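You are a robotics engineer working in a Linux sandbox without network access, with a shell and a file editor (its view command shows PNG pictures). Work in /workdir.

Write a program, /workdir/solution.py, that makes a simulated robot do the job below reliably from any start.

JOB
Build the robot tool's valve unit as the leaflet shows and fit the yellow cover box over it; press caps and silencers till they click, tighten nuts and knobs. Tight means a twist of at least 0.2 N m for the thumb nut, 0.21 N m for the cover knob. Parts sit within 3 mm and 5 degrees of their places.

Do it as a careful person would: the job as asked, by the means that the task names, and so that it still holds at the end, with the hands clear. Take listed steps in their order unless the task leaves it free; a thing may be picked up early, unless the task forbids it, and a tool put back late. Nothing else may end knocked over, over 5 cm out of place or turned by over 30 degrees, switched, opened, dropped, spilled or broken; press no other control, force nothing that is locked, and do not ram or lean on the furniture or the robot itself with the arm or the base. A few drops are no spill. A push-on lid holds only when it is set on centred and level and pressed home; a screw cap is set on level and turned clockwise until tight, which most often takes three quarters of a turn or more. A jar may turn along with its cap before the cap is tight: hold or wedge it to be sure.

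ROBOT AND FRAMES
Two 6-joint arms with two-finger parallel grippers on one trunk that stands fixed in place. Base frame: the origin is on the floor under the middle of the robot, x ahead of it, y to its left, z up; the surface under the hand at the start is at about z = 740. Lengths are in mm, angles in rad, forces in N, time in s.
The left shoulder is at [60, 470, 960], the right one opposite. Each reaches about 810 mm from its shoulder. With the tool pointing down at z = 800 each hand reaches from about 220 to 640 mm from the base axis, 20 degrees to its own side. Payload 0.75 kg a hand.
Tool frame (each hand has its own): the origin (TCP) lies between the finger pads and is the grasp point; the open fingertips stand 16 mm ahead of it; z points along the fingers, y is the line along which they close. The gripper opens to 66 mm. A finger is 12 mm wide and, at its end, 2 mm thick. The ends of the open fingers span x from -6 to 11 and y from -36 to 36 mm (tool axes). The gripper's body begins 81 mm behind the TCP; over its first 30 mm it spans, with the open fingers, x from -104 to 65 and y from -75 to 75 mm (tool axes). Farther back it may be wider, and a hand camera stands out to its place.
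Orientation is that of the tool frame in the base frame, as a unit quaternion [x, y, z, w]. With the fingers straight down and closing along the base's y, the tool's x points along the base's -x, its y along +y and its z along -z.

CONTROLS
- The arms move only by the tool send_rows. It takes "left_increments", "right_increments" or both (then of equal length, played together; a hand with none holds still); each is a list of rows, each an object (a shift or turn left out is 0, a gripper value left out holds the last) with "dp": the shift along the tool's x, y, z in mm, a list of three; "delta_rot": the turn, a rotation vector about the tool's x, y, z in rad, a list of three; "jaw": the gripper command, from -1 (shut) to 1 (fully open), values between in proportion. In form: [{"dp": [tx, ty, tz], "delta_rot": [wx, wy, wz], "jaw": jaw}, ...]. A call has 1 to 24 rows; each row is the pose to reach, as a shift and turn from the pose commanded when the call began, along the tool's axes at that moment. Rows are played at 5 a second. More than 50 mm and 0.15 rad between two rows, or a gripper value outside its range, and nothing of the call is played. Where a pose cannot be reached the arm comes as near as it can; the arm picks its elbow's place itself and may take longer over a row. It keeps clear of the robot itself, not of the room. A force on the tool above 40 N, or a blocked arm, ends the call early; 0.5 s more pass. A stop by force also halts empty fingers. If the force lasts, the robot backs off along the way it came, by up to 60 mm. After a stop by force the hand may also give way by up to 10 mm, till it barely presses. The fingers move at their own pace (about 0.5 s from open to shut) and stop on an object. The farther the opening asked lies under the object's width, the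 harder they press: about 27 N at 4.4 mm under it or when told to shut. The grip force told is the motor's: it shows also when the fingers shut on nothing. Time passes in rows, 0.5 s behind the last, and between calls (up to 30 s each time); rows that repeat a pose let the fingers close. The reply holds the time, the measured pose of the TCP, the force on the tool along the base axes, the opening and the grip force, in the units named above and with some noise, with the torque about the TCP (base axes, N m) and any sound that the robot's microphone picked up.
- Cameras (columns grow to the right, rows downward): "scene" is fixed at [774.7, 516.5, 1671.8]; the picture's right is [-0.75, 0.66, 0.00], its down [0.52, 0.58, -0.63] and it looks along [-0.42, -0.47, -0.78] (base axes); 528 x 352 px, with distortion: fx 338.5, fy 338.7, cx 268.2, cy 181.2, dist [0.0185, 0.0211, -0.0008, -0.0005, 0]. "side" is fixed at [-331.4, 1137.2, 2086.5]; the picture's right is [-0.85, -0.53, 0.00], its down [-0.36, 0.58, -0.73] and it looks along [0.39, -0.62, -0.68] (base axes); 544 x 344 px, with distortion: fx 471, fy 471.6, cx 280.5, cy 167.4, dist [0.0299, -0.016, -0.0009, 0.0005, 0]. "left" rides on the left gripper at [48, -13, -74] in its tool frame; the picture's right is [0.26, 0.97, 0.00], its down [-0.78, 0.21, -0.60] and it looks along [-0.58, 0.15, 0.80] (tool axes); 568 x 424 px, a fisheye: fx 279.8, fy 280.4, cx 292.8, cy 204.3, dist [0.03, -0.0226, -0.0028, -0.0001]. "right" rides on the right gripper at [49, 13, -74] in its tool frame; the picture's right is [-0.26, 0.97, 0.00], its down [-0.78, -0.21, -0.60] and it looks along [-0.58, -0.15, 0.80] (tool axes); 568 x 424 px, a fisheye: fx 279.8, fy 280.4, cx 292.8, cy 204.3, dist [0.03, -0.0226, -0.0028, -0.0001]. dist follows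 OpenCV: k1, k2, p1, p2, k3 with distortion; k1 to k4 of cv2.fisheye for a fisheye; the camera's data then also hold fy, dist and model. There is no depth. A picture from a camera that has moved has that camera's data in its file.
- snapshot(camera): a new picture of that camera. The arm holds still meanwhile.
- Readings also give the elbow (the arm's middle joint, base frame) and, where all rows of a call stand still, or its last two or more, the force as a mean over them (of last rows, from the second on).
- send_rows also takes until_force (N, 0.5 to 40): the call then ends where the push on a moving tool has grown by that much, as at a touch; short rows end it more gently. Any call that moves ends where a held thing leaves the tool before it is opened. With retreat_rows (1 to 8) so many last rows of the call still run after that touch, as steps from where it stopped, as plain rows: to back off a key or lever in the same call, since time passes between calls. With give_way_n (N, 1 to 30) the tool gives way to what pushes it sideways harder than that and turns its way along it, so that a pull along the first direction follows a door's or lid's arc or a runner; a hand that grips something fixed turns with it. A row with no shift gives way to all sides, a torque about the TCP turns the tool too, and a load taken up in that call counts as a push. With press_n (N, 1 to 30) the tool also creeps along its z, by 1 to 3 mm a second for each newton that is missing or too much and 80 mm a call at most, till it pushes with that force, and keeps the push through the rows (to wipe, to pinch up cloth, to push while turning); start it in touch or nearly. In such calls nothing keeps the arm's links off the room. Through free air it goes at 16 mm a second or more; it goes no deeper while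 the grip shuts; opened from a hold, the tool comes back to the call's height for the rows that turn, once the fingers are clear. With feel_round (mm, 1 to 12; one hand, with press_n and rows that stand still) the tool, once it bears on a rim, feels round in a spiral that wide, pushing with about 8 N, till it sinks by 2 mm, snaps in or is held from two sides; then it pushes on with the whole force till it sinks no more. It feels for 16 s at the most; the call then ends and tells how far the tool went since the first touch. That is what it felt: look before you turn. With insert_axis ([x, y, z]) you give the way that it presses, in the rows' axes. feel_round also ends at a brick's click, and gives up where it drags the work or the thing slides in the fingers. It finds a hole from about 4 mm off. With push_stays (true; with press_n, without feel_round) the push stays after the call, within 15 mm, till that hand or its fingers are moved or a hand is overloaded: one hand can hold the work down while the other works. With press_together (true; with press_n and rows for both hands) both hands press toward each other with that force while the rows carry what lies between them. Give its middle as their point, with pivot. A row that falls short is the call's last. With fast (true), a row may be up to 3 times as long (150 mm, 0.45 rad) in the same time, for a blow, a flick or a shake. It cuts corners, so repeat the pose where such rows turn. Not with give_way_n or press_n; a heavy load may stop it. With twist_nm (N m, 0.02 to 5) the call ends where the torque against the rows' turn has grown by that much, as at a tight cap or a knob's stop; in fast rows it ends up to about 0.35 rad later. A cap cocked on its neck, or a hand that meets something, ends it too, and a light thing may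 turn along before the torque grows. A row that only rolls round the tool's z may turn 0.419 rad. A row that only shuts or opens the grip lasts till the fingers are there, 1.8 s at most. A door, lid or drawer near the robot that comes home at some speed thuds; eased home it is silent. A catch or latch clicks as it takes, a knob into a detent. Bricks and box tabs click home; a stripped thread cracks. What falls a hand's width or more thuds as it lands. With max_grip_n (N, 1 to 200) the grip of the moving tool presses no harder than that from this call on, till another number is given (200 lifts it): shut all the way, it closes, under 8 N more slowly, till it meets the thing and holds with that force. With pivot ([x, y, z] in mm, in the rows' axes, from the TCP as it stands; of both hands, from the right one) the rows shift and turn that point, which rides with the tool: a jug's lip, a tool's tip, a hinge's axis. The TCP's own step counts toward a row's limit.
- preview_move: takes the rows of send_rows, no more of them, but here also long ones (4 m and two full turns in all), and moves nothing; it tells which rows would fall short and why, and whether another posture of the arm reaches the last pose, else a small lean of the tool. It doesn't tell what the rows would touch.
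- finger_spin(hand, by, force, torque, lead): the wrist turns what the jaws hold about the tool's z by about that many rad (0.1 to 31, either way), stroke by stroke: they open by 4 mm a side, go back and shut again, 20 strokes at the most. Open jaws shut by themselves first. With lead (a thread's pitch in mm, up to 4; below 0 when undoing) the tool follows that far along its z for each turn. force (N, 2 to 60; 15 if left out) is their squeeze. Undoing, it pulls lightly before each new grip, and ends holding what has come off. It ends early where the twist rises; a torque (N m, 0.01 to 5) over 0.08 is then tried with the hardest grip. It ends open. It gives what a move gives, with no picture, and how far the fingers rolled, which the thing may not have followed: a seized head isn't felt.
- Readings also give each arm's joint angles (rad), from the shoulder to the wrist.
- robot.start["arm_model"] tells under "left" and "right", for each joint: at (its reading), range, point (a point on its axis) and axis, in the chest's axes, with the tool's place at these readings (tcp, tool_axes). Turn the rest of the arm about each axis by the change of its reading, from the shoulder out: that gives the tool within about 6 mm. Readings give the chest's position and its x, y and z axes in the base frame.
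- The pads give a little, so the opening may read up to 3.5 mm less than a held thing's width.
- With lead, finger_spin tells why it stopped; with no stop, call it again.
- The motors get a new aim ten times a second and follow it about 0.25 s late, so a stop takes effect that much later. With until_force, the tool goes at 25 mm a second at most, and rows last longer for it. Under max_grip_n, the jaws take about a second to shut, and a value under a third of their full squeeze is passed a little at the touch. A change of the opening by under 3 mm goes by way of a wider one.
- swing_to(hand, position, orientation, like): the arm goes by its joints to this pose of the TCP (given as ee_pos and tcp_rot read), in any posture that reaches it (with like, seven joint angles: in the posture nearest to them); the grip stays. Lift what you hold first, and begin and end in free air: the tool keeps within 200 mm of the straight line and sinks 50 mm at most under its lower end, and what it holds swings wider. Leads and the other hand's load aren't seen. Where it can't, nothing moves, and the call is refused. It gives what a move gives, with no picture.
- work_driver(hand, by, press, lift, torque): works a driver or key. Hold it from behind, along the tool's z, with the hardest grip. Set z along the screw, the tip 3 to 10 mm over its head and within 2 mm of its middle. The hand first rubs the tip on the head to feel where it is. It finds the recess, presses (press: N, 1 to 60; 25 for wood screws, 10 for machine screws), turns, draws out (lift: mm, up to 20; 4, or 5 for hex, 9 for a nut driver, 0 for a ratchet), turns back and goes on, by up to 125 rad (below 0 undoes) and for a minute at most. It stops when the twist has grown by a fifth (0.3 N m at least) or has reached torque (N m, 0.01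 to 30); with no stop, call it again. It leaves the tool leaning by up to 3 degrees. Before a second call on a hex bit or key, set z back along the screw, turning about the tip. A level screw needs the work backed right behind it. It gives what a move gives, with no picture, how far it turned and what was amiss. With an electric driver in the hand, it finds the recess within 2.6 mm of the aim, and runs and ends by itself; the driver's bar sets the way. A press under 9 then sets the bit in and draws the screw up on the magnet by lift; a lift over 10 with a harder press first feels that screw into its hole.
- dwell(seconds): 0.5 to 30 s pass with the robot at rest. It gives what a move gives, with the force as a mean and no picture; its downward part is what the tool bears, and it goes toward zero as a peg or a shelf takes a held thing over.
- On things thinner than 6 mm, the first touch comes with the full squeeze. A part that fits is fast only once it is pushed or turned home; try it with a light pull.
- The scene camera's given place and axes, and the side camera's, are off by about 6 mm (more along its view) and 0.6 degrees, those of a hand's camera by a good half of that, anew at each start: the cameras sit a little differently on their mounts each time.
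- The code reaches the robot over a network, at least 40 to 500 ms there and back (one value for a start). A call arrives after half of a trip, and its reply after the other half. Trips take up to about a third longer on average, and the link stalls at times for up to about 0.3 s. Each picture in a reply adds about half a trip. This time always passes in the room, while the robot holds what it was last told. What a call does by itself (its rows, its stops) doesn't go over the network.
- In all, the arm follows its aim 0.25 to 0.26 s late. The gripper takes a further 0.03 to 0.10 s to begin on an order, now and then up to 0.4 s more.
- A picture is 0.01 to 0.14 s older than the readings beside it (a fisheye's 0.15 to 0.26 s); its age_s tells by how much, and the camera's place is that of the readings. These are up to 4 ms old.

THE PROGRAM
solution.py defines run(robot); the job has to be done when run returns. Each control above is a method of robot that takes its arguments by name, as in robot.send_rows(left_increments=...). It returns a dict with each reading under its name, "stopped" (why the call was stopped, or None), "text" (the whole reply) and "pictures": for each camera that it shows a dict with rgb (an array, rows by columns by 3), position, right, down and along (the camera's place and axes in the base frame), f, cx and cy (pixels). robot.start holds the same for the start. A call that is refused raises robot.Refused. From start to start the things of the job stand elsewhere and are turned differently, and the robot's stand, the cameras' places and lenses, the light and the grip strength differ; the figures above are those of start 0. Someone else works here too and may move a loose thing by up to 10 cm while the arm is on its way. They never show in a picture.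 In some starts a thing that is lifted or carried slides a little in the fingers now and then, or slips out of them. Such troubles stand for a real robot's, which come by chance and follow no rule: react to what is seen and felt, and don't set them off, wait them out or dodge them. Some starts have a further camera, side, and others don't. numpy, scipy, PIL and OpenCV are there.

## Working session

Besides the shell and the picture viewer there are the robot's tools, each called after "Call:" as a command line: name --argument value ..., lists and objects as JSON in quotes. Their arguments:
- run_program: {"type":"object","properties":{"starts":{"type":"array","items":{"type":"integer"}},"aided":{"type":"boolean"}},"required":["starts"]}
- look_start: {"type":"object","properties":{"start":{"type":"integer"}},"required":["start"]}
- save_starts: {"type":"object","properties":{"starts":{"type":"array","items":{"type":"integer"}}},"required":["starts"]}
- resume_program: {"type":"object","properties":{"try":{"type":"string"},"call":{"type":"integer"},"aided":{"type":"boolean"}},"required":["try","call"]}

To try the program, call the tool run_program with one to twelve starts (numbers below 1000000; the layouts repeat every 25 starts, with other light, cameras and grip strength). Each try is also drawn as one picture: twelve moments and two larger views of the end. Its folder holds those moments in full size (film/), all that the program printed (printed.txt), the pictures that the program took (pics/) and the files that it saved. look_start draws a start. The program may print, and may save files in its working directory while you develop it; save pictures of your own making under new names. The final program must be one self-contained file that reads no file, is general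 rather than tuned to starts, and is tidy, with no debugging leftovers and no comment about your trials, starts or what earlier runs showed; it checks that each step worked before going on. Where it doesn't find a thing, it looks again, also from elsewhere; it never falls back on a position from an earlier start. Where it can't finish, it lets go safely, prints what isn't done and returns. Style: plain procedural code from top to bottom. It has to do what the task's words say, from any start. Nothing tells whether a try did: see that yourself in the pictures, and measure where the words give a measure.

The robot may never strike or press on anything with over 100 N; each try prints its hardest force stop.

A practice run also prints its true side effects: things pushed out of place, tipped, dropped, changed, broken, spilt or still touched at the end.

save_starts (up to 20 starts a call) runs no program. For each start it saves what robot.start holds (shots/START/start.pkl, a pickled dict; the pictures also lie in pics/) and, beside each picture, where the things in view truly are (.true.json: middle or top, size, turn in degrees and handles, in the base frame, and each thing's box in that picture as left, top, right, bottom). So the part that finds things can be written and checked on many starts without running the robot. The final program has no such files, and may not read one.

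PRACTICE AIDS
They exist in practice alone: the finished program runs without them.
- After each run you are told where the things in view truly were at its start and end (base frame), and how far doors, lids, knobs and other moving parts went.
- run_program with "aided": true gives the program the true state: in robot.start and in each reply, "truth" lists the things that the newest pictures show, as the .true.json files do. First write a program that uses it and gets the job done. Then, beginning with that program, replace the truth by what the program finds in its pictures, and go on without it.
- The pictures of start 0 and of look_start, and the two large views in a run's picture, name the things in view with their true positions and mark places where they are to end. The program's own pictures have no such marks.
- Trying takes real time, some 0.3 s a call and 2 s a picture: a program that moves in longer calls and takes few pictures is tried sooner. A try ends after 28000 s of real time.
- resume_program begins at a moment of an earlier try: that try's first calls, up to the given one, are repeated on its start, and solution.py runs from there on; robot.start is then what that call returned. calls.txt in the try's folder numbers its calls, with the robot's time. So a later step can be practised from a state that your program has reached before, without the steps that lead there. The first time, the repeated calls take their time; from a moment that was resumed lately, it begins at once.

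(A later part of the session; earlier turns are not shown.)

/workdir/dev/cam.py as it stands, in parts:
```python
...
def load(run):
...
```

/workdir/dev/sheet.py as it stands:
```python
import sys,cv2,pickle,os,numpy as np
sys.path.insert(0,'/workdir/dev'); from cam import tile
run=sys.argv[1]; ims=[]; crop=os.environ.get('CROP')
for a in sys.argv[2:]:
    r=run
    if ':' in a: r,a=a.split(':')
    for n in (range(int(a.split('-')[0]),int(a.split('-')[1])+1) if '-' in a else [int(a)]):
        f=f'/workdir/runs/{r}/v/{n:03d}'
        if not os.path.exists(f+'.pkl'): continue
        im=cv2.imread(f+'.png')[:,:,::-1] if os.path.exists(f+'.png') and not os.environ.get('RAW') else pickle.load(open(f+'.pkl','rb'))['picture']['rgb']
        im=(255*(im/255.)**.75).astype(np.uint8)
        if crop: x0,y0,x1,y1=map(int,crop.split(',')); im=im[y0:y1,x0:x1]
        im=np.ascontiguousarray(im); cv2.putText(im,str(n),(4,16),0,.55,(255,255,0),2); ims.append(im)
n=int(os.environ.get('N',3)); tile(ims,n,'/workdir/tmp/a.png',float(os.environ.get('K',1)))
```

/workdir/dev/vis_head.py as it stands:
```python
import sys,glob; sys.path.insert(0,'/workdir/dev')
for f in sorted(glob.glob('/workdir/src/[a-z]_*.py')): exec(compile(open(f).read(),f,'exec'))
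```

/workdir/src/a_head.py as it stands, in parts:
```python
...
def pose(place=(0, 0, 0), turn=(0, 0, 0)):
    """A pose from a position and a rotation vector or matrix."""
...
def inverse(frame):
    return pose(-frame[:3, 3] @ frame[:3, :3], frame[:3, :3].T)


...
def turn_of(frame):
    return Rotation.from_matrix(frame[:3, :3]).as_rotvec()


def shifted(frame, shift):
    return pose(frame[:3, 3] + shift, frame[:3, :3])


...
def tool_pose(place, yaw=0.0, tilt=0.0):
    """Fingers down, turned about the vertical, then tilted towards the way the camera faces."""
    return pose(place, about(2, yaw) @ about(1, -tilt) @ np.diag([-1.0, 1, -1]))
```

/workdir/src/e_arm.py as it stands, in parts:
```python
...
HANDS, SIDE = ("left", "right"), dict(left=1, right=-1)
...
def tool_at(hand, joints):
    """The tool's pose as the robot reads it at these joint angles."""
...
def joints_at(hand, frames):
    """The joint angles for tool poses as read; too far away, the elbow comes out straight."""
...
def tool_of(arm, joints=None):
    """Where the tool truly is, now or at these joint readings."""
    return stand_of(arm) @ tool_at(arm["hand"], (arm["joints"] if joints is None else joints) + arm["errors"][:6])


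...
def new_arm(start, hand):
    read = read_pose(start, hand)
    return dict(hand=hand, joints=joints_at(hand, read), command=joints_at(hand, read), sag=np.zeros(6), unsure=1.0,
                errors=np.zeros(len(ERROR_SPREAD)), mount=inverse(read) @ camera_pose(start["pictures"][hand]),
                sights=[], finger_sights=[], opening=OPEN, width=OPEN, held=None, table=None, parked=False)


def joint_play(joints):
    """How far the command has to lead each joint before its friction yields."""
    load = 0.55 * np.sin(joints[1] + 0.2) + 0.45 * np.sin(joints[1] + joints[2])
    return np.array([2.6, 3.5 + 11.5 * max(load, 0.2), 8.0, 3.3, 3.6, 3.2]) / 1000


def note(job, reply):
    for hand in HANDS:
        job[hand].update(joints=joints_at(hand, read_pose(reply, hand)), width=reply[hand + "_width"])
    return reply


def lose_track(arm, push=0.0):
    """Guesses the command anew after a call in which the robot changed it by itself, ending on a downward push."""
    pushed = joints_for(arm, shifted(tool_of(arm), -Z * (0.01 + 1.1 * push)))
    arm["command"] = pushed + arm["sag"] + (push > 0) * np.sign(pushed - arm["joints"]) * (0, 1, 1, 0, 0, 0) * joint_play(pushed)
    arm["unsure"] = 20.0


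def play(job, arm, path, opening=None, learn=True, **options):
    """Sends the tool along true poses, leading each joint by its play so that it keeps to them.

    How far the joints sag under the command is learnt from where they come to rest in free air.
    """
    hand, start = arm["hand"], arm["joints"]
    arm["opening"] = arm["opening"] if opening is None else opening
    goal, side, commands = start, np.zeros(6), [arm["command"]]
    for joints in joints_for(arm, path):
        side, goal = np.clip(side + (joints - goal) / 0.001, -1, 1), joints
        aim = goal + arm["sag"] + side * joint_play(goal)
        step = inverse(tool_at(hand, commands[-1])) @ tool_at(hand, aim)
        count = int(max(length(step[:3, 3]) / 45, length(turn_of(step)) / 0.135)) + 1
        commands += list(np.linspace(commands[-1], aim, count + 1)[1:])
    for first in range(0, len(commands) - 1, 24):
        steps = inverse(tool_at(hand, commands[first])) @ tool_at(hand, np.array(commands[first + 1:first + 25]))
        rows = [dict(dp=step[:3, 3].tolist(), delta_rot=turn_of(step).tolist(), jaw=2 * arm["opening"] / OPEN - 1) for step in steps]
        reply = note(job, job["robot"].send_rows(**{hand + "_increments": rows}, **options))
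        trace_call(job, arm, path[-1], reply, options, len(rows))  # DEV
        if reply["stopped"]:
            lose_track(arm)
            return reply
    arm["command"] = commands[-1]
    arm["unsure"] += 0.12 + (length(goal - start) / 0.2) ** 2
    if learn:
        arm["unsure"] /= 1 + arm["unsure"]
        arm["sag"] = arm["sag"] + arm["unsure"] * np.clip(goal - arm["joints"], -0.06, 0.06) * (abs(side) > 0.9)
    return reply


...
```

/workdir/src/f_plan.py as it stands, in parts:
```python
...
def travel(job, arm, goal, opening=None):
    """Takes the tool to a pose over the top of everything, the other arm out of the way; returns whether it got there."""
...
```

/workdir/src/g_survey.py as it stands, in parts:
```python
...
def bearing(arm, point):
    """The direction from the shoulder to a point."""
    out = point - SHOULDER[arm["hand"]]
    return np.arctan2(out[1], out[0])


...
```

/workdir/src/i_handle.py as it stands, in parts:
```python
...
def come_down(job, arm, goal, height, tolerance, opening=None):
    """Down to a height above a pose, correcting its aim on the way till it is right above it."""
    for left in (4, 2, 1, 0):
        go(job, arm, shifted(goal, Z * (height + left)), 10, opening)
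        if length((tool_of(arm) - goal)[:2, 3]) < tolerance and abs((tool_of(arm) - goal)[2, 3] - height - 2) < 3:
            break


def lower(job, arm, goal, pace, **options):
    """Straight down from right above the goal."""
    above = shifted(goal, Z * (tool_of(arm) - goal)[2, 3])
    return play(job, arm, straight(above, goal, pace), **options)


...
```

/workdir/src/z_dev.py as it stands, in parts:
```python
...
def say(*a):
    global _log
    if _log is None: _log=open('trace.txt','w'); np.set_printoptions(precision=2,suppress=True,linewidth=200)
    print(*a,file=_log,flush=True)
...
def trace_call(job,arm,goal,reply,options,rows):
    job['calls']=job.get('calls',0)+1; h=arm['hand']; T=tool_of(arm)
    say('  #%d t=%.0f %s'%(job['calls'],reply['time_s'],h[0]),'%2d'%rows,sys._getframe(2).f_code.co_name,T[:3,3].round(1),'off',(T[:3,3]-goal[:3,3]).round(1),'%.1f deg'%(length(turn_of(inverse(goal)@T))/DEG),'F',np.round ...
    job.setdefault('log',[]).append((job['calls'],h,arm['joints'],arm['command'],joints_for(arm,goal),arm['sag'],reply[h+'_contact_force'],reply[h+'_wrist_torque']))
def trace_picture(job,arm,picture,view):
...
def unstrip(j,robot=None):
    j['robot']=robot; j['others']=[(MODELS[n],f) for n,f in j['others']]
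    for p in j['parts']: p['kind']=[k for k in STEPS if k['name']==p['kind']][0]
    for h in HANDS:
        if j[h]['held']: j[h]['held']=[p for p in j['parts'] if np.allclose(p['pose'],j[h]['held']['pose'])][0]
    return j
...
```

```bash
cd /workdir; cat > dev/t54.py <<'EOF'
exec(open('/workdir/dev/vis_head.py').read())
j=pickle.load(open('runs/012_start0/c/383.pkl','rb'))
rows=[]
for n,h,q,cmd,goal,sag,F,M in j['log']:
    rows.append((n,q[2],q[1],np.linalg.norm(F),np.hypot(F[0],F[1]),F[2],M[2]))
r=np.array(rows)
for lo,hi in ((0.3,.4),(.4,.45),(.45,.5),(.5,.55),(.55,.6),(.6,.7),(.7,.8),(.8,1),(1,1.3),(1.3,1.7),(1.7,3)):
    m=(r[:,1]>=lo)&(r[:,1]<hi)
    if m.any(): print(lo,hi,m.sum(),np.sort(r[m,3])[::-1][:8].round(0), r[m,0][np.argsort(-r[m,3])[:4]])
for n,h,q,cmd,goal,sag,F,M in j['log']:
    if 354<=n<=364: print(n,q.round(3),(cmd-q).round(3),sag.round(3),F,M)
EOF
python dev/t54.py; grep -E '#35[4-7] ' runs/012_start0/trace.txt; python dev/sheet.py 012_start0 70-74 47
```

```text
0.3 0.4 3 [23. 22. 21.] [316.  27. 109.]
0.4 0.45 7 [27. 23. 16. 13.  9.  9.  6.] [113. 112.   2.   8.]
0.45 0.5 6 [21. 19. 10.  9.  6.  2.] [ 33. 108.   4. 114.]
0.5 0.55 11 [35. 33. 32. 31. 28. 27. 27. 24.] [110. 317. 356. 191.]
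0.55 0.6 17 [36. 28. 28. 27. 27. 27. 27. 27.] [186. 243. 305. 298.]
0.6 0.7 37 [34. 34. 34. 34. 33. 32. 31. 27.] [124.  89.  56. 123.]
0.7 0.8 39 [33. 33. 32. 31. 31. 30. 30. 30.] [ 72. 359. 301. 170.]
0.8 1 15 [30. 30. 25. 24. 23. 22. 22. 21.] [376.  93. 372.  29.]
1 1.3 28 [21. 20. 20. 19. 19. 18. 18. 18.] [205. 202. 278. 184.]
1.3 1.7 50 [20. 20. 19. 18. 17. 17. 17. 17.] [149. 145. 381. 150.]
1.7 3 95 [15. 14. 12. 12. 12. 12. 12. 11.] [ 10. 355.  35. 132.]
354 [-0.166 -0.188  2.391  0.072  0.809 -0.295] [ 0.024  0.055  0.043  0.081 -0.119 -0.08 ] [ 0.026  0.045  0.052  0.069 -0.116 -0.068] [-6.5, -0.2, -0.1] [0.12, 0.0, 0.02]
355 [-0.16  -0.233  2.336  0.077  0.921 -0.293] [ 0.023  0.1    0.098  0.076 -0.232 -0.075] [ 0.026  0.045  0.052  0.069 -0.116 -0.068] [1.6, -0.3, -13.6] [-0.15, -0.33, 0.03]
356 [ 0.781  0.772  0.546  0.171  1.762 -0.718] [-0.919 -0.984  1.831 -0.023 -0.945  0.351] [ 0.026  0.035  0.05   0.068 -0.112 -0.07 ] [-16.6, -26.6, -5.5] [0.05, -0.09, -0.37]
357 [ 0.851  0.683  0.726  0.118  1.638 -0.705] [ 0.027  0.003 -0.011  0.078 -0.02  -0.072] [ 0.085 -0.024  0.11   0.023 -0.147 -0.056] [22.7, 18.0, 6.5] [-0.17, 0.13, -0.33]
359 [ 0.872  0.648  0.774  0.127  1.636 -0.714] [ 0.066 -0.068  0.095  0.017 -0.121 -0.049] [ 0.084 -0.07   0.13   0.028 -0.126 -0.06 ] [23.3, 23.6, 0.1] [0.16, -0.52, -0.5]
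360 [ 0.87   0.643  0.788  0.123  1.635 -0.696] [ 0.067 -0.114  0.128  0.032 -0.112 -0.08 ] [ 0.073 -0.089  0.132  0.026 -0.121 -0.059] [2.4, 0.8, -0.5] [-0.1, 0.21, -0.19]
361 [ 0.849  0.642  0.793  0.122  1.635 -0.699] [ 0.093 -0.089  0.128  0.027 -0.121 -0.055] [ 0.073 -0.089  0.132  0.026 -0.121 -0.059] [3.3, 5.2, -12.7] [0.34, -0.29, -0.38]
362 [ 0.848  0.643  0.793  0.121  1.636 -0.682] [ 0.072 -0.136  0.142  0.032 -0.128 -0.093] [ 0.073 -0.121  0.134  0.029 -0.123 -0.072] [-4.2, -4.4, -5.0] [0.25, -0.03, -0.2]
363 [ 0.814  0.556  1.207  0.115  1.277 -0.759] [ 0.107 -0.034 -0.28   0.035  0.236  0.004] [ 0.073 -0.121  0.134  0.029 -0.123 -0.072] [4.9, -1.4, 17.6] [-0.46, 0.21, -0.07]
364 [ 0.818  0.558  1.248  0.118  1.21  -0.76 ] [ 0.103 -0.037 -0.321  0.032  0.303  0.006] [ 0.073 -0.121  0.134  0.029 -0.123 -0.072] [6.2, 1.1, 18.3] [-0.37, 0.07, 0.04]
  #354 t=918 r  4 pick [ 329.6 -505.9  891.1] off [-0.3 -1.5  0.6] 0.4 deg F [-6. -0. -0.] w 11.5 g 26.8   
  #355 t=920 r  3 go [ 329.9 -502.8  915.4] off [ 0.   1.7 -5.2] 0.7 deg F [  2.  -0. -14.] w 11.5 g 27.5   
  #356 t=925 r 23 travel [ 430.2  -54.6 1008.4] off [ 33.7  -6.  -34.5] 4.1 deg F [-17. -27.  -6.] w 11.6 g 27.2   
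  #357 t=927 r  7 aim_at_seat [ 405.5  -39.1 1003.1] off [  9.    9.5 -26.7] 0.8 deg F [23. 18.  6.] w 13.3 g 27.1   
```

View /workdir/tmp/a.png

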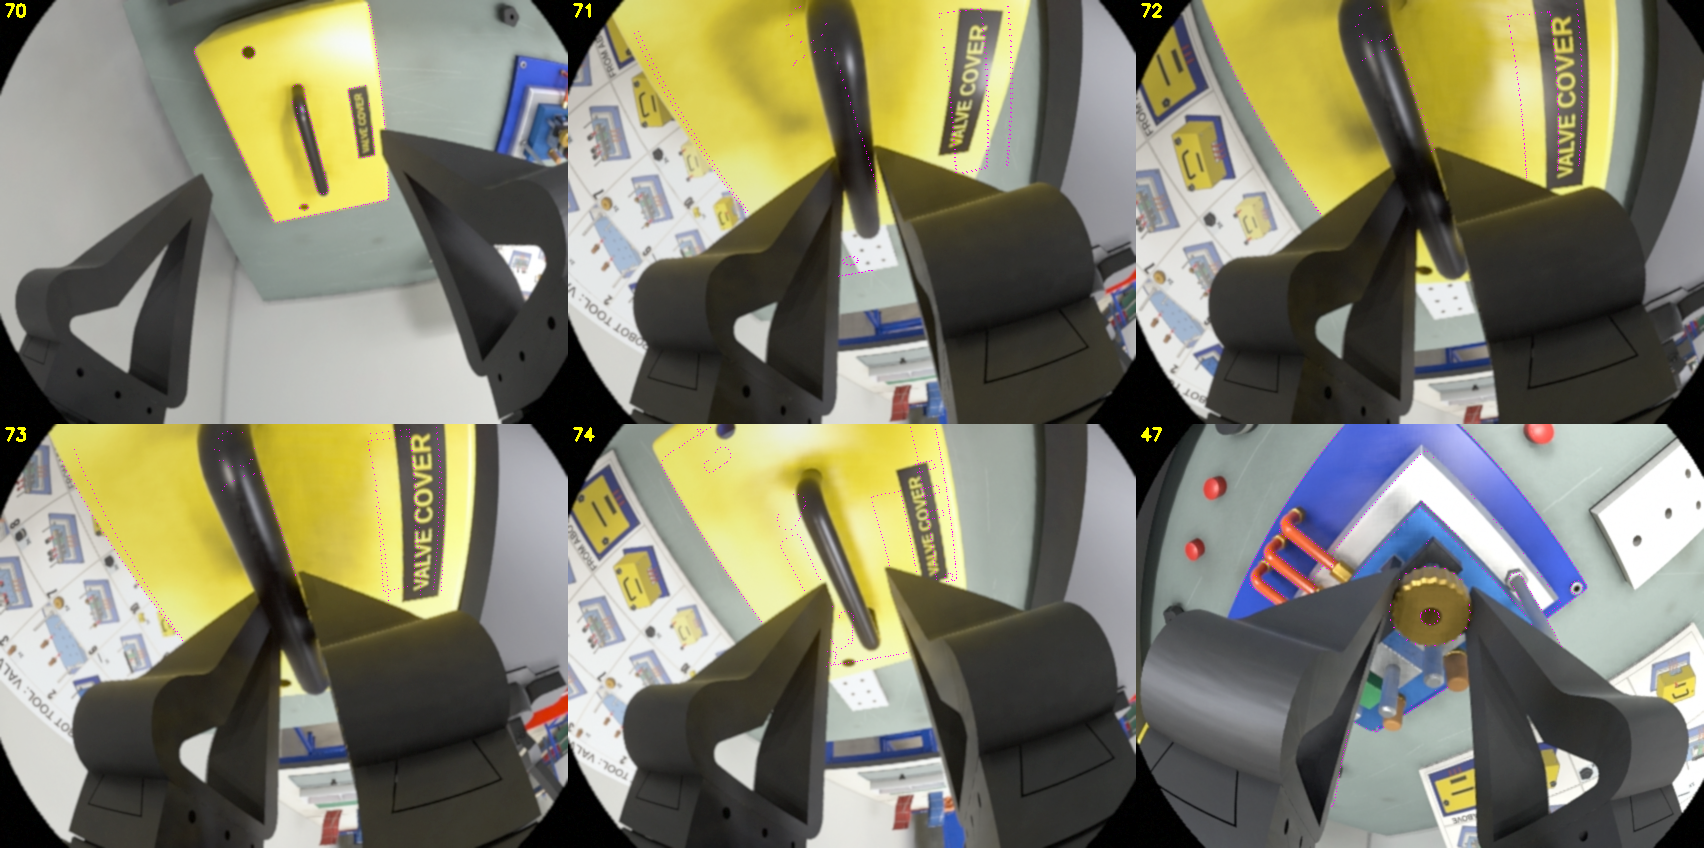

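```bash
cd /workdir; cat > dev/t54.py <<'EOF'
exec(open('/workdir/dev/vis_head.py').read())
np.set_printoptions(precision=3,suppress=True,linewidth=200)
j=pickle.load(open('runs/012_start0/c/383.pkl','rb'))
for hand in HANDS:
  last=None
  for n,h,q,cmd,goal,sag,F,M in j['log']:
    if h==hand:
        if last is None or abs(sag-last).max()>0.008: print(n,h[0],q.round(2),(sag*1000).round()); last=sag
EOF
python dev/t54.py; grep -n "stopped\|press" runs/012_start0/trace.txt | cut -c1-60 | head -20; grep -l swing_to dev/*.py src_v1/* 2>/dev/null; grep -h -i "swing" runs/00*/calls.txt | head -3
```

```text
2 l [-1.07  0.75  0.42 -0.    2.13 -0.02] [0. 0. 0. 0. 0. 0.]
4 l [-1.05  0.8   0.47 -0.01  1.88 -0.36] [  2. -44.  52.  -1. -26.   1.]
8 l [-1.29  0.92  0.42  0.34  1.94 -1.88] [ -3. -30.  40.   1. -16.   1.]
10 l [-1.24  0.16  1.79  0.39  0.79 -0.79] [  4. -29.  46.  -5. -23.  -9.]
12 l [-0.81  0.78  0.67 -0.26  1.59  1.25] [ 2. -8.  1. -9. -8.  3.]
14 l [-0.65  0.8   0.49 -0.01  1.85 -0.63] [ -3. -14.   9.   0.  -6.   5.]
16 l [-0.13  0.24  1.42 -0.01  1.47 -0.11] [ -4. -28.  32.   3. -20.   2.]
18 l [ 0.01 -0.26  2.   -0.01  1.38  0.04] [-7. -9. -5. 10. -0. -2.]
20 l [-0.72  0.04  1.69  0.01  1.42 -0.69] [-10.   1.  -8.  13.   2. -13.]
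22 l [-1.13  0.18  1.5   0.    1.45 -1.12] [ 3.  5. -9.  1. -2. -3.]
24 l [-0.51 -0.54  2.23 -0.01  1.43 -0.49] [ 8. -9.  5. -3. -6.  4.]
26 l [ 0.13 -0.4   2.15 -0.01  1.39  0.15] [-1.  7. -3.  9. -1. -3.]
48 l [-0.45  0.06  2.46 -0.03  0.48  0.11] [ -7.  -7.  -6.  14.  11. -10.]
50 l [-0.45  0.11  2.47 -0.02  0.42  0.12] [ -1.   2.  -2.  22.  -1. -11.]
56 l [-0.9   1.04  0.62 -0.02  1.33  0.16] [  5. -23.  23.   1. -17.   2.]
60 l [-0.91  1.06  0.66 -0.03  1.29  0.17] [  0. -27.  34.  -1. -23.   2.]
66 l [-0.3   0.51  1.82  0.03  0.38 -0.05] [ -3.  -4.  -2.  23.  -8. -13.]
71 l [-0.97  1.03  0.65 -0.02  1.05  0.09] [  2. -10.  -1.  24.  -3. -22.]
72 l [-0.96  1.01  0.74 -0.05  0.98  0.12] [  5. -27.  34.  -1. -24.  -1.]
74 l [-0.96  1.03  0.7  -0.04  1.    0.11] [  2. -22.  17.   2. -13.  -1.]
82 l [-0.31  0.07  2.17 -0.01  0.89  2.22] [ -1. -17.   8.   1.  -9.  -2.]
85 l [-0.31  0.17  2.21 -0.    0.76  2.23] [ 2. -2. -1. 11. -2. -2.]
91 l [-0.97  0.94  0.8   0.    1.4   0.61] [  2. -19.  21.   2. -19.   1.]
103 l [-0.34  1.03  0.65 -0.01  1.46  1.09] [ -4. -18.  13.   5. -15.   1.]
110 l [-1.    1.09  0.52  0.01  1.54 -2.55] [ -2. -41.  60.   9. -33.   2.]
112 l [-1.    1.14  0.43  0.    1.58 -2.54] [ -1. -32.  35.   4. -23.   2.]
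114 l [-1.    1.13  0.49  0.    1.52 -2.54] [ -1. -35.  45.   3. -29.  -2.]
158 l [-0.62  0.9   0.98  0.18  1.03 -0.63] [ 2. -6. -6. 16.  5. -1.]
160 l [-0.62  0.91  1.    0.18  1.   -0.65] [  2. -13.   9.  11.  -7.  -9.]
167 l [-0.97  0.98  0.76 -0.17  1.18  0.66] [ 1. -7. -2.  1. -2. -4.]
171 l [-0.98  0.97  0.79 -0.17  1.14  0.66] [ -2. -16.   4.  -0.  -7.  -5.]
179 l [-0.93  0.38  2.04  0.14  0.83  0.69] [-4. -1.  1.  4.  0. -6.]
182 l [-0.92  0.44  2.05  0.14  0.76  0.68] [ 1. -0.  1. -0. -6.  2.]
186 l [-1.02  1.03  0.58 -0.08  1.43 -2.57] [  1. -41.  58.  -3. -25.  -1.]
188 l [-1.02  1.04  0.54 -0.08  1.44 -2.57] [ -0. -35.  33.  -2. -15.  -0.]
198 l [-1.12  0.65  1.55 -0.01  0.93 -1.1 ] [-1. -5.  1. -8. -4.  2.]
203 l [-0.97  0.75  1.08 -0.01  1.31  0.1 ] [ -3. -14.   9.  -1.  -8.   1.]
214 l [-0.25 -0.22  2.12 -0.01  1.24  1.2 ] [  1.  -7.  -2.   4.  -7. -10.]
235 l [0.04 0.16 2.34 0.   0.64 0.07] [  0. -31.  12.  12.   2. -18.]
237 l [ 0.05  0.2   2.36 -0.01  0.58  0.07] [  6. -25.  18.  10. -13. -22.]
239 l [0.04 0.27 2.37 0.01 0.49 0.04] [  4. -21.  18.  18. -17. -29.]
243 l [-0.95  0.97  0.59 -0.    1.58  0.12] [ 10. -21.   4.  14. -13. -14.]
246 l [-0.95  0.99  0.56 -0.    1.59  0.11] [  6. -16.  -6.  11.  -4. -14.]
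255 l [-0.9   0.23  2.3  -0.16  0.7   2.39] [ -6.  -5.   1.   6. -13. -28.]
260 l [-0.97  0.95  0.61 -0.05  1.45  0.36] [  6. -19.  -3.   6.  -8. -15.]
268 l [ 0.1  -0.35  2.08 -0.    1.39  0.17] [  6. -22.  13.   8. -17.  -9.]
328 l [-0.92  0.43  1.98  0.41  0.36 -0.73] [ -4. -30.  14.   5.  -0. -20.]
330 l [-0.91  0.48  1.97  0.46  0.34 -0.78] [  5.  -8.  -2.  36.   2. -44.]
331 l [-0.92  0.54  1.97  0.56  0.3  -0.88] [  2.  -7.  -1.  48.   3. -60.]
332 l [-0.91  0.54  1.97  0.57  0.28 -0.91] [  2.  -8.  -1.  58.  -3. -71.]
335 l [-1.04  0.93  0.7   0.02  1.09 -0.01] [  3. -12.  -1.  45.   1. -57.]
336 l [-1.03  0.94  0.7  -0.    1.08  0.03] [  8. -15. -18.  12.   5. -13.]
338 l [-1.03  0.98  0.63 -0.01  1.12  0.03] [  9. -20.  -9.   9.  -5. -12.]
1 r [-0.14 -0.4   2.15  0.02  1.4  -0.15] [0. 0. 0. 0. 0. 0.]
27 r [ 0.95  0.75  0.39 -0.02  2.14  0.04] [ 11.  -5.  -7. -19.   3.  16.]
29 r [0.94 0.51 0.99 0.04 1.65 0.37] [ -2. -30.  47.   4. -23.   3.]
31 r [0.88 0.71 0.72 0.12 1.72 1.56] [-1. -9.  7. -1. -6.  4.]
33 r [ 1.2   0.9   0.46 -0.3   1.92  1.92] [ -1. -14.  15.   1. -14.  -5.]
35 r [ 1.2  -0.07  2.06 -0.42  0.77  0.89] [-7. -6. -1.  1. -0. -2.]
39 r [0.61 0.71 0.65 0.04 1.78 0.6 ] [ 3. -4. -6. -1.  1.  2.]
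41 r [0.16 0.21 1.47 0.03 1.47 0.16] [  4. -10.   5.  -9.  -4.   4.]
45 r [1.07 0.02 1.71 0.01 1.41 1.07] [ 11.   2.  -5. -10.  11.  13.]
47 r [-0.15 -0.41  2.15  0.06  1.41 -0.16] [  2.   5. -10.   7.   9.   0.]
120 r [ 0.74  1.05  0.6   0.09  1.09 -0.17] [ 10.   6. -18. -18.   9.   8.]
123 r [ 0.72  1.04  0.68  0.1   1.01 -0.19] [ -6. -13.  11.  -4. -10.  -4.]
131 r [ 0.47  0.25  2.41  0.99  0.47 -1.96] [ -2.  -3.   1. -10.  -4.   7.]
135 r [ 0.71  0.14  2.19  0.04  0.82 -0.87] [-3.  2. -2. -4.  5. -4.]
145 r [ 0.84  0.64  1.4   0.04  1.08 -0.74] [-2. -6.  1. -2. -4.  1.]
149 r [ 0.83  0.62  1.43  0.06  1.07 -0.76] [ 24.  -4.  -2.   5. -23.  14.]
216 r [ 0.41  0.43  1.91  0.04  0.81 -0.11] [ 31. -22.  44.   9. -33.  20.]
218 r [ 0.41  0.48  1.88  0.03  0.79 -0.11] [ 34.   7.   7.   7. -31.  20.]
224 r [0.82 0.48 1.55 0.03 1.11 0.03] [ 28.  -0.  -2.  10. -27.   9.]
234 r [-0.15 -0.42  2.13  0.03  1.42 -0.14] [ 30.  -9.   3.  15. -23.  -7.]
270 r [1.14 0.65 1.41 0.17 1.15 1.07] [ 35.   5.  17.  11. -31. -14.]
273 r [1.19 0.74 1.36 0.18 1.1  1.11] [ 34. -12.  -2.  10. -16. -14.]
279 r [0.79 0.69 1.11 0.11 1.47 0.51] [ 44.  -5.  -9.  12. -14.  -7.]
283 r [0.79 0.69 1.14 0.1  1.43 0.51] [ 40.  -7.  -1.  12. -20.  -7.]
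291 r [ 1.13  0.44  1.97  0.03  0.75 -2.  ] [ 40.   2. -11.  15. -18.   1.]
294 r [ 1.13  0.45  1.96  0.04  0.74 -2.02] [ 40.   2. -11.  15. -19.  -8.]
299 r [ 0.93  0.93  0.67  0.04  1.54 -0.12] [ 40. -30.  28.  15. -37.  -4.]
301 r [ 0.94  0.9   0.75  0.03  1.48 -0.12] [ 40. -28.  19.  12. -31.  -3.]
307 r [1.12 0.53 1.71 0.19 0.97 1.04] [ 40. -48.  73.  13. -85.  -3.]
309 r [1.13 0.61 1.66 0.19 0.95 1.03] [ 45.   6.  14.  10. -67. -12.]
310 r [1.13 0.61 1.65 0.19 0.95 1.03] [ 47.   6.   2.  11. -63. -12.]
317 r [ 0.91  1.01  0.52  0.01  1.71 -0.14] [  46.  -56.   59.   15. -118.   -4.]
319 r [ 0.91  0.91  0.72  0.02  1.6  -0.14] [  45.  -75.  101.   15. -113.   -3.]
320 r [ 0.91  0.91  0.73  0.02  1.59 -0.15] [  44.  -65.   89.   15. -101.   -4.]
321 r [ 0.91  0.92  0.72  0.02  1.61 -0.15] [ 44. -57.  77.  14. -91.  -4.]
347 r [-0.29 -0.67  2.3   0.07  1.37 -0.39] [  7.  -5.  82.  40. -99. -47.]
349 r [-0.2  -0.28  2.38  0.07  0.93 -0.31] [-14.  -4.  87.  52. -89. -72.]
350 r [-0.17 -0.24  2.36  0.07  0.89 -0.3 ] [  23.   34.   59.   59. -114.  -63.]
353 r [-0.17 -0.19  2.39  0.08  0.81 -0.31] [  26.   45.   52.   69. -116.  -68.]
356 r [ 0.78  0.77  0.55  0.17  1.76 -0.72] [  26.   35.   50.   68. -112.  -70.]
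357 r [ 0.85  0.68  0.73  0.12  1.64 -0.71] [  85.  -24.  110.   23. -147.  -56.]
359 r [ 0.87  0.65  0.77  0.13  1.64 -0.71] [  84.  -70.  130.   28. -126.  -60.]
360 r [ 0.87  0.64  0.79  0.12  1.64 -0.7 ] [  73.  -89.  132.   26. -121.  -59.]
362 r [ 0.85  0.64  0.79  0.12  1.64 -0.68] [  73. -121.  134.   29. -123.  -72.]
372 r [ 0.86  0.67  0.81  0.07  1.64 -0.65] [  64. -178.  156.   30. -123. -127.]
376 r [ 0.84  0.59  0.81  0.15  1.58 -0.71] [  61. -235.  214.   32. -180. -130.]
377 r [ 0.83  0.57  0.85  0.18  1.59 -0.72] [  54. -237.  231.   57. -158. -147.]
379 r [ 0.84  0.53  1.22  0.18  1.28 -0.77] [  53. -231.  223.   54. -149. -151.]
239:  #146 t=302 r  6 seat_part [385.5 -92.5 825.7] off [0. 
335:  #210 t=434 l  0 put [367.   25.5 850.6] off [-0.8  0.1
364:  #230 t=676 r  0 put [ 364.7 -120.7  816.9] off [ -3.4 
475:  #303 t=830 r  6 seat_part [396.3   3.6 860.7] off [0. 
562:  #360 t=931 r  3 go [ 389.7  -40.4 1005.4] off [ -6.8  
564:  #362 t=933 r  2 go [ 398.6  -48.5 1004.2] off [  2.1  
568:  #365 t=953 r  6 seat_part [413.6 -67.7 913.3] off [0. 
570:  #366 t=954 r 16 aim_at_seat [408.4 -65.2 925.2] off [ 
575:  #368 t=958 r 11 go [406.9 -45.1 983.6] off [ 11.4   3.
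576:  #369 t=959 r  5 go [398.7 -43.5 986.4] off [  3.3   4.
577:  #370 t=961 r  4 go [398.9 -47.7 982.8] off [  3.5   0.
579:  #372 t=964 r 24 lower [401.5 -52.8 983.1] off [ 6.  -4
581:  #373 t=969 r  6 seat_part [404.  -53.4 962.9] off [0. 
625:  #400 t=1072 r 13 travel [381.5 -90.6 912.5] off [139.9
629:  #402 t=1075 r 21 go [385.3 -99.6 896.4] off [146.3 -40
630:  #403 t=1077 r 20 go [ 384.7 -102.5  887.1] off [145.8 
631:  #404 t=1079 r 20 go [ 385.  -101.2  885.9] off [146.  
632:  #405 t=1081 r 20 go [ 385.1 -101.3  886.3] off [146.1 
633:  #406 t=1082 r 24 lower [369.5 -99.3 895.9] off [130.5 
```

```bash
cd /workdir; cat > dev/t55.py <<'EOF'
exec(open('/workdir/dev/vis_head.py').read())
import matplotlib; matplotlib.use('Agg'); import matplotlib.pyplot as plt
np.set_printoptions(precision=3,suppress=True,linewidth=200)
j=pickle.load(open('runs/012_start0/c/383.pkl','rb'))
def jac(h,q):
    T=tool_at(h,q); J=np.zeros((6,6))
    for i in range(6):
        d=np.zeros(6); d[i]=1e-5; T2=tool_at(h,q+d)
        J[:3,i]=(T2-T)[:3,3]/1e-5/1000; J[3:,i]=turn_of(T2@inverse(T))/1e-5
    return J
fig,ax=plt.subplots(2,3,figsize=(15,9))
for hand,lim in (('left',209),('right',145)):
    L=[e for e in j['log'] if e[1]==hand]; D=[];T=[];Q=[]
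    for a,b in zip(L,L[1:]):
        if b[0]>lim: break
        q=a[2]; D.append(b[3]-q); T.append(jac(hand,q).T@np.r_[a[6],a[7]]); Q.append(q)
    D,T,Q=map(np.array,(D,T,Q))
    for i in range(6):
        ax.flat[i].scatter(D[:,i]*1000,T[:,i],c=Q[:,2],s=12,marker='o' if hand=='left' else 'x',vmin=.4,vmax=2); ax.flat[i].grid(True)
plt.tight_layout(); plt.savefig('tmp/a.png',dpi=80)
EOF
python dev/t55.py
```

```text
Traceback (most recent call last):
  File "/workdir/dev/t55.py", line 2, in <module>
    import matplotlib; matplotlib.use('Agg'); import matplotlib.pyplot as plt
    ^^^^^^^^^^^^^^^^^
ModuleNotFoundError: No module named 'matplotlib'
```

View /workdir/tmp/a.png

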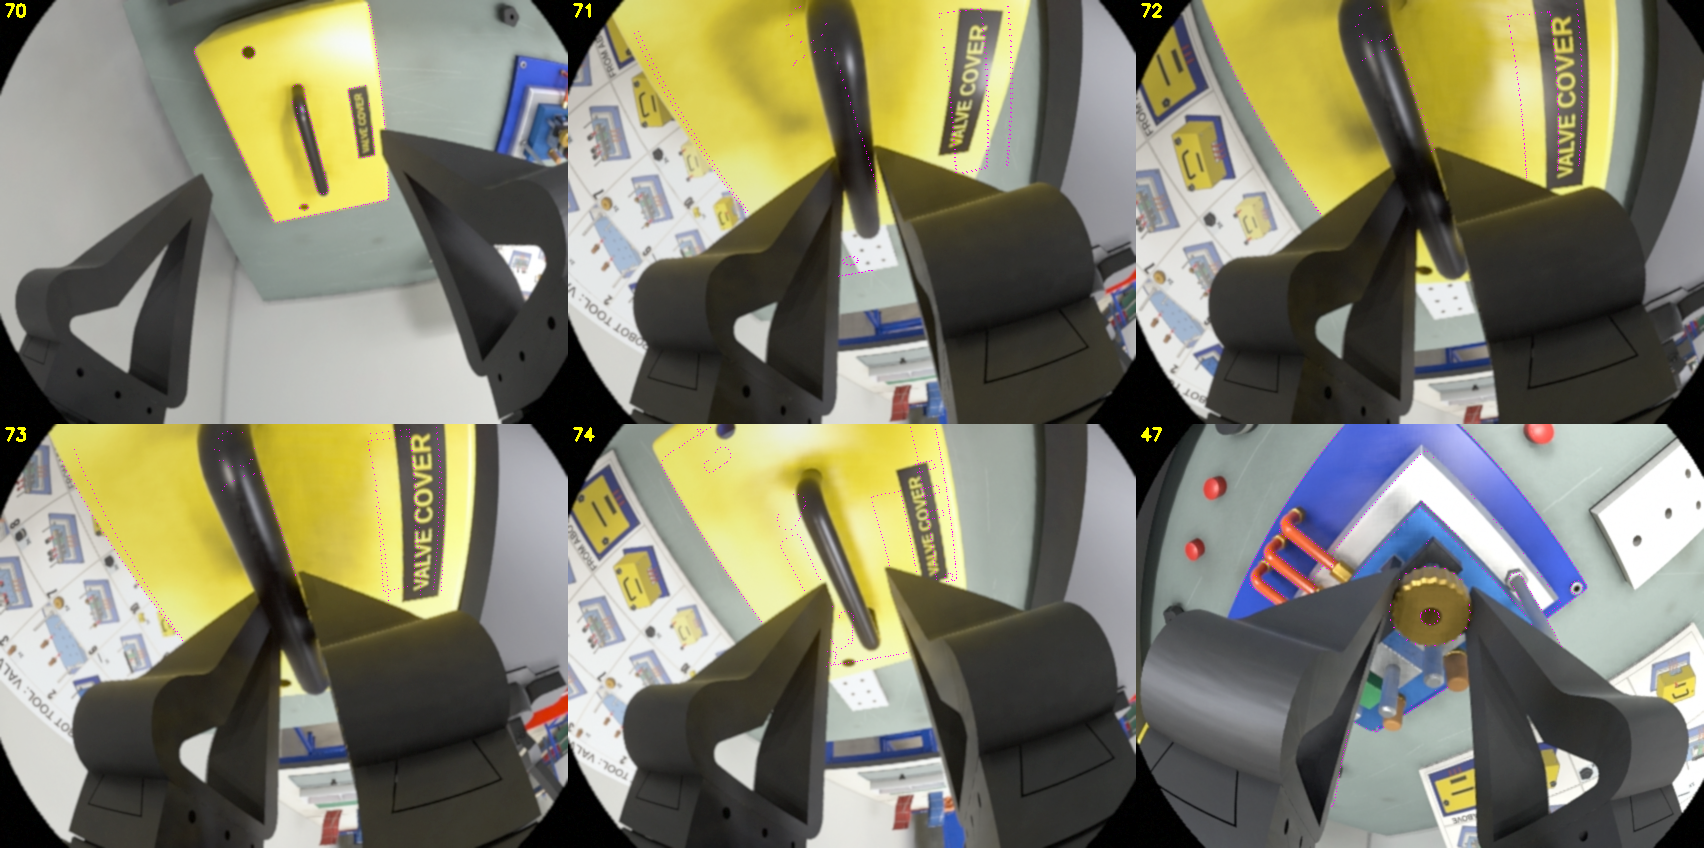

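```bash
cd /workdir; cat > dev/plot.py <<'EOF'
import cv2,numpy as np
def scatter(x,y,c=None,title='',W=480,H=340,line=False):
    x,y=np.asarray(x,float),np.asarray(y,float); im=np.full((H,W,3),255,np.uint8)
    def rng(v): a,b=v.min(),v.max(); d=(b-a)*.05+1e-9; return a-d,b+d
    (x0,x1),(y0,y1)=rng(x),rng(y)
    px=lambda v:int(40+(v-x0)/(x1-x0)*(W-50)); py=lambda v:int(H-22-(v-y0)/(y1-y0)*(H-40))
    for a,b,f,hor in ((x0,x1,px,0),(y0,y1,py,1)):
        st=10**np.floor(np.log10((b-a)/4)); st*=[1,2,5][int((b-a)/st>10)+int((b-a)/st>20)]
        for v in np.arange(np.ceil(a/st),b/st)*st:
            col=(120,120,120) if abs(v)<1e-9 else (220,220,220)
            if hor: cv2.line(im,(40,f(v)),(W-10,f(v)),col); cv2.putText(im,'%g'%round(v,4),(0,f(v)+4),0,.35,(0,0,0))
            else: cv2.line(im,(f(v),18),(f(v),H-22),col); cv2.putText(im,'%g'%round(v,4),(f(v)-8,H-6),0,.35,(0,0,0))
    c=np.zeros(len(x)) if c is None else np.clip(c,0,1)
    cols=cv2.applyColorMap(np.uint8(c*255)[:,None],cv2.COLORMAP_JET)[:,0]
    for k,(a,b,col) in enumerate(zip(x,y,cols)):
        cv2.circle(im,(px(a),py(b)),2,col.tolist(),-1)
        if line and k: cv2.line(im,(px(x[k-1]),py(y[k-1])),(px(a),py(b)),col.tolist())
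    cv2.putText(im,title,(44,13),0,.45,(0,0,0)); return im
def sheet(ims,n,f='/workdir/tmp/a.png'):
    while len(ims)%n: ims.append(ims[0]*0+255)
    cv2.imwrite(f,np.vstack([np.hstack(ims[i:i+n]) for i in range(0,len(ims),n)]))
def jac(tool_at,turn_of,h,q):
    T=tool_at(h,q); J=np.zeros((6,6))
    for i in range(6):
        d=np.zeros(6); d[i]=1e-5; T2=tool_at(h,q+d)
        J[:3,i]=(T2-T)[:3,3]/1e-5/1000; J[3:,i]=turn_of(T2@np.linalg.inv(T))/1e-5
    return J
EOF
cat > dev/t55.py <<'EOF'
exec(open('/workdir/dev/vis_head.py').read())
from plot import *
j=pickle.load(open('runs/012_start0/c/383.pkl','rb'))
D=[];T=[];Q=[]
for hand,lim in (('left',209),('right',145)):
    L=[e for e in j['log'] if e[1]==hand]
    for a,b in zip(L,L[1:]):
        if b[0]>lim: break
        q=a[2]; D.append(b[3]-q); T.append(jac(tool_at,turn_of,hand,q).T@np.r_[a[6],a[7]]); Q.append(q)
D,T,Q=map(np.array,(D,T,Q))
sheet([scatter(D[:,i]*1000,T[:,i],(Q[:,2]-.4)/1.6,'joint %d: torque vs cmd-q'%(i+1)) for i in range(6)],3)
EOF
python dev/t55.py
```

```text
(no output)
```

View /workdir/tmp/a.png

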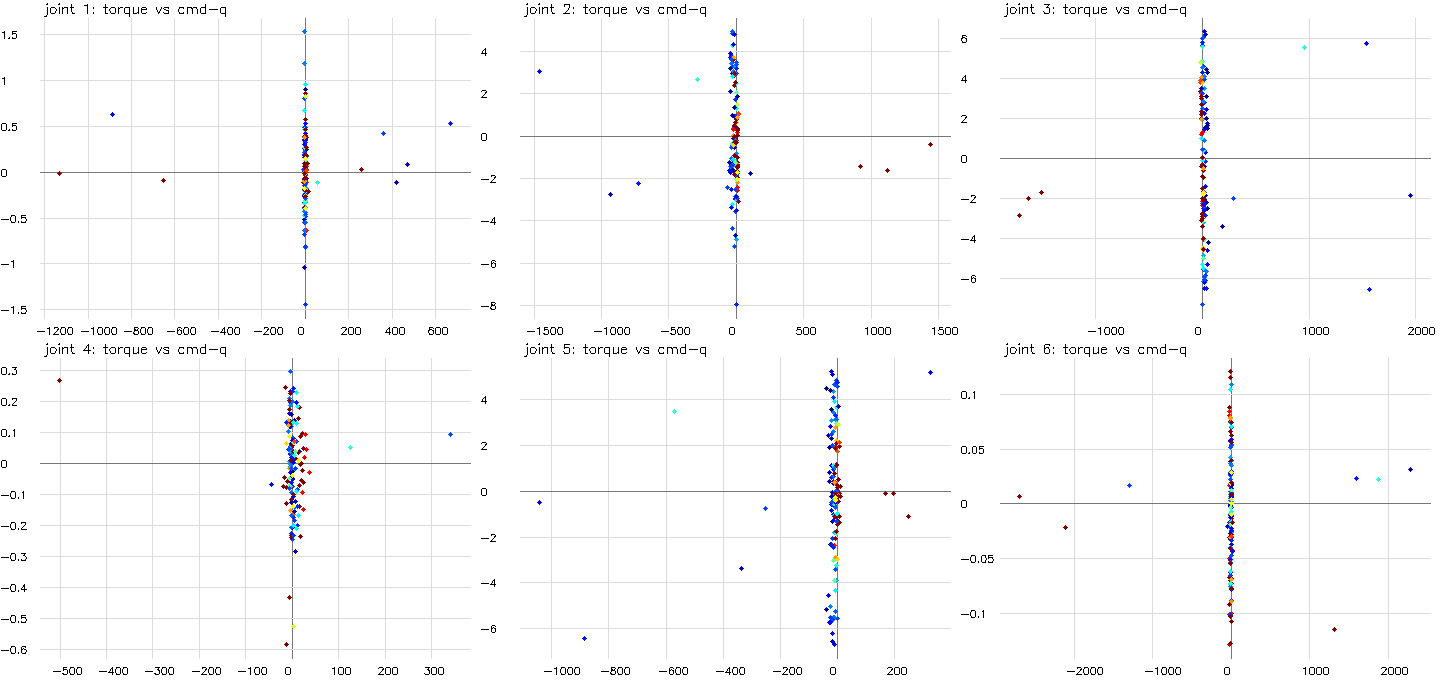

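```bash
cd /workdir; cat >> dev/t55.py <<'EOF'
m=abs(D).max(1)<0.08; D,T,Q=D[m],T[m],Q[m]
sheet([scatter(D[:,i]*1000,T[:,i],(Q[:,2]-.4)/1.6,'joint %d: torque vs cmd-q'%(i+1)) for i in range(6)],3)
EOF
python dev/t55.py
```

```text
(no output)
```

View /workdir/tmp/a.png

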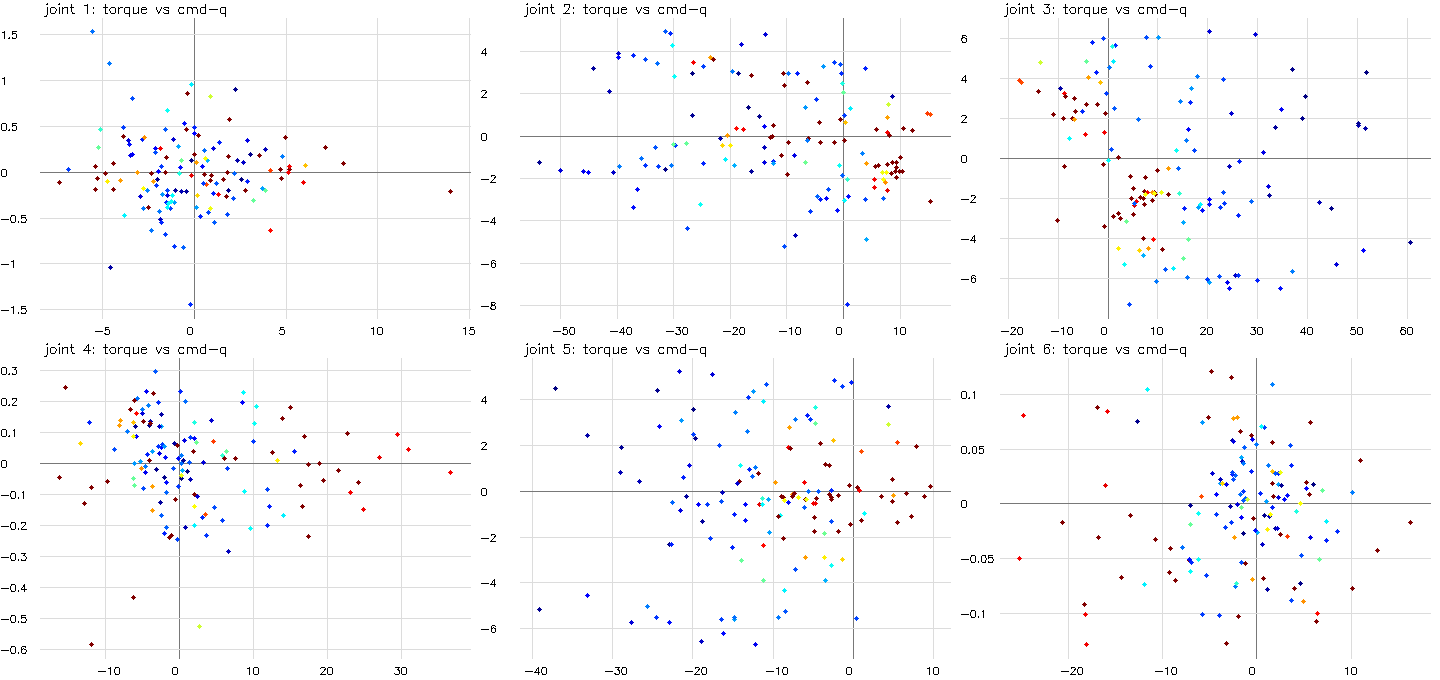

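```bash
cd /workdir; python - <<'EOF'
import re
p='src/e_arm.py'; s=open(p).read()
s=s.replace('command=joints_at(hand, read), sag=np.zeros(6), unsure=1.0,','command=joints_at(hand, read), unsure=1.0,')
s=s.replace('''arm["command"] = pushed + arm["sag"] + (push > 0)''','''arm["command"] = pushed + (push > 0)''')
s=s.replace('''aim = goal + arm["sag"] + side * joint_play(goal)''','''aim = goal + side * joint_play(goal)''')
s=s.replace('''arm["sag"] = arm["sag"] + arm["unsure"] * np.clip''','''arm["command"] = arm["command"] - arm["unsure"] * np.clip''')
open(p,'w').write(s)
p='src/z_dev.py'; s=open(p).read()
s=s.replace("arm['sag'],","0,")
s+='''def resume(robot,run,call):
    job=unstrip(pickle.load(open('/workdir/runs/%s/c/%d.pkl'%(run,call),'rb')),robot); job['log']=[]
    for h in HANDS:
        if 'sag' in job[h]: job[h]['command']=job[h]['command']-job[h].pop('sag')
    return job
'''
open(p,'w').write(s)
EOF
cat > solution.py <<'EOF'
exec(open('/workdir/dev/vis_head.py').read())
def raw(job,arm,aim,n=3):
    st=inverse(tool_at(arm['hand'],arm['command']))@tool_at(arm['hand'],aim)
    rows=[dict(dp=(st[:3,3]*k).tolist(),delta_rot=(turn_of(st)*k).tolist()) for k in (.5,1,1,1,1)]
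    r=note(job,job['robot'].send_rows(**{arm['hand']+'_increments':rows})); arm['command']=aim
    return r
def run(robot):
    job=resume(robot,'012_start0',46); arm=job['right']; out=[]
    for place,tilt in (((560,-230),0),((560,-230),30),((260,-300),0),((300,-290),30)):
        b=bearing(arm,np.r_[place,0]); T=tool_pose((*place,741),b,tilt*DEG)@pose((-3,0,-16))
        travel(job,arm,shifted(T,Z*60),0); come_down(job,arm,T,10,1); lower(job,arm,shifted(T,-Z*4),3,learn=False)
        c0=arm['command'].copy(); q=arm['joints']
        lev=np.array([(tool_at('right',q)-tool_at('right',q+d))[2,3]/1e-4 for d in np.eye(6)*1e-4])
        for F,kw in ((0,1),(5,1),(10,1),(15,1),(20,1),(20,.7),(20,1.4),(20,1),(10,1),(0,1),(-5,1)):
            aim=c0+F*lev/np.array([4e5,4e5,4e5,4e4*kw,4e4*kw,4e4*kw])
            r=raw(job,arm,aim); out.append((place,tilt,F,aim,arm['joints'],r['right_contact_force'],r['right_wrist_torque']))
            say(place,tilt,F,kw,'d',((aim-arm['joints'])*1000).round(1),'moved',((arm['joints']-q)*1000).round(1),(tool_of(arm)-T)[:3,3].round(1),r['right_contact_force'],r['right_wrist_torque'],r['stopped'])
            if r['stopped']: lose_track(arm); break
        go(job,arm,shifted(T,Z*50))
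    pickle.dump(out,open('out.pkl','wb'))
EOF
```

```text
(no output)
```

Call:
resume_program --try "012_start0" --call 46

```text
start 0: the program ran to its end; ended at 201 s after 62 calls; force stops 1, the hardest at 49 N; side effects: none; picture: runs/013_start0/film.png
truly, at the start (base frame, mm): air valve middle [545.0, -11.0, 774.0], turned -130.0 degrees; solenoid coil middle [209.0, 3.0, 752.0], turned 105.0 degrees; air valve middle [367.0, 374.0, 774.0], turned -144.0 degrees; solenoid coil middle [223.0, 234.0, 752.0], turned -164.0 degrees; air valve middle [613.0, 276.0, 774.0], turned 99.0 degrees; solenoid coil middle [342.0, 482.0, 752.0], turned -179.0 degrees; blanking block middle [569.0, 144.0, 758.0], turned 178.0 degrees; clamp bar middle [283.0, 192.0, 756.0], turned -97.0 degrees; yellow cover middle [327.0, -505.0, 815.0], turned -174.0 degrees; coil cap middle [366.0, 122.0, 746.0], turned 164.0 degrees; coil cap middle [220.0, -119.0, 746.0], turned -138.0 degrees; coil cap middle [217.0, -56.0, 746.0], turned -119.0 degrees; thumb nut middle [264.0, 43.0, 747.0], turned 176.0 degrees; exhaust silencer middle [312.0, 346.0, 759.0], turned 125.0 degrees; cover knob middle [510.0, -334.0, 749.0], turned 81.0 degrees; thumb nut middle [426.0, -303.0, 747.0], turned -157.0 degrees
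truly, at the end (base frame, mm): air valve middle [545.0, -11.0, 774.0], turned -130.0 degrees; solenoid coil middle [209.0, 3.0, 752.0], turned 105.0 degrees; air valve middle [367.0, 374.0, 774.0], turned -144.0 degrees; solenoid coil middle [223.0, 234.0, 752.0], turned -164.0 degrees; air valve middle [613.0, 276.0, 774.0], turned 99.0 degrees; solenoid coil middle [342.0, 482.0, 752.0], turned -179.0 degrees; blanking block middle [569.0, 144.0, 758.0], turned 178.0 degrees; clamp bar middle [283.0, 192.0, 756.0], turned -97.0 degrees; yellow cover middle [327.0, -505.0, 815.0], turned -174.0 degrees; coil cap middle [366.0, 122.0, 746.0], turned 164.0 degrees; coil cap middle [220.0, -119.0, 746.0], turned -138.0 degrees; coil cap middle [217.0, -56.0, 746.0], turned -119.0 degrees; thumb nut middle [264.0, 43.0, 747.0], turned 176.0 degrees; exhaust silencer middle [312.0, 346.0, 759.0], turned 125.0 degrees; cover knob middle [510.0, -334.0, 749.0], turned 81.0 degrees; thumb nut middle [426.0, -303.0, 747.0], turned -157.0 degrees
```

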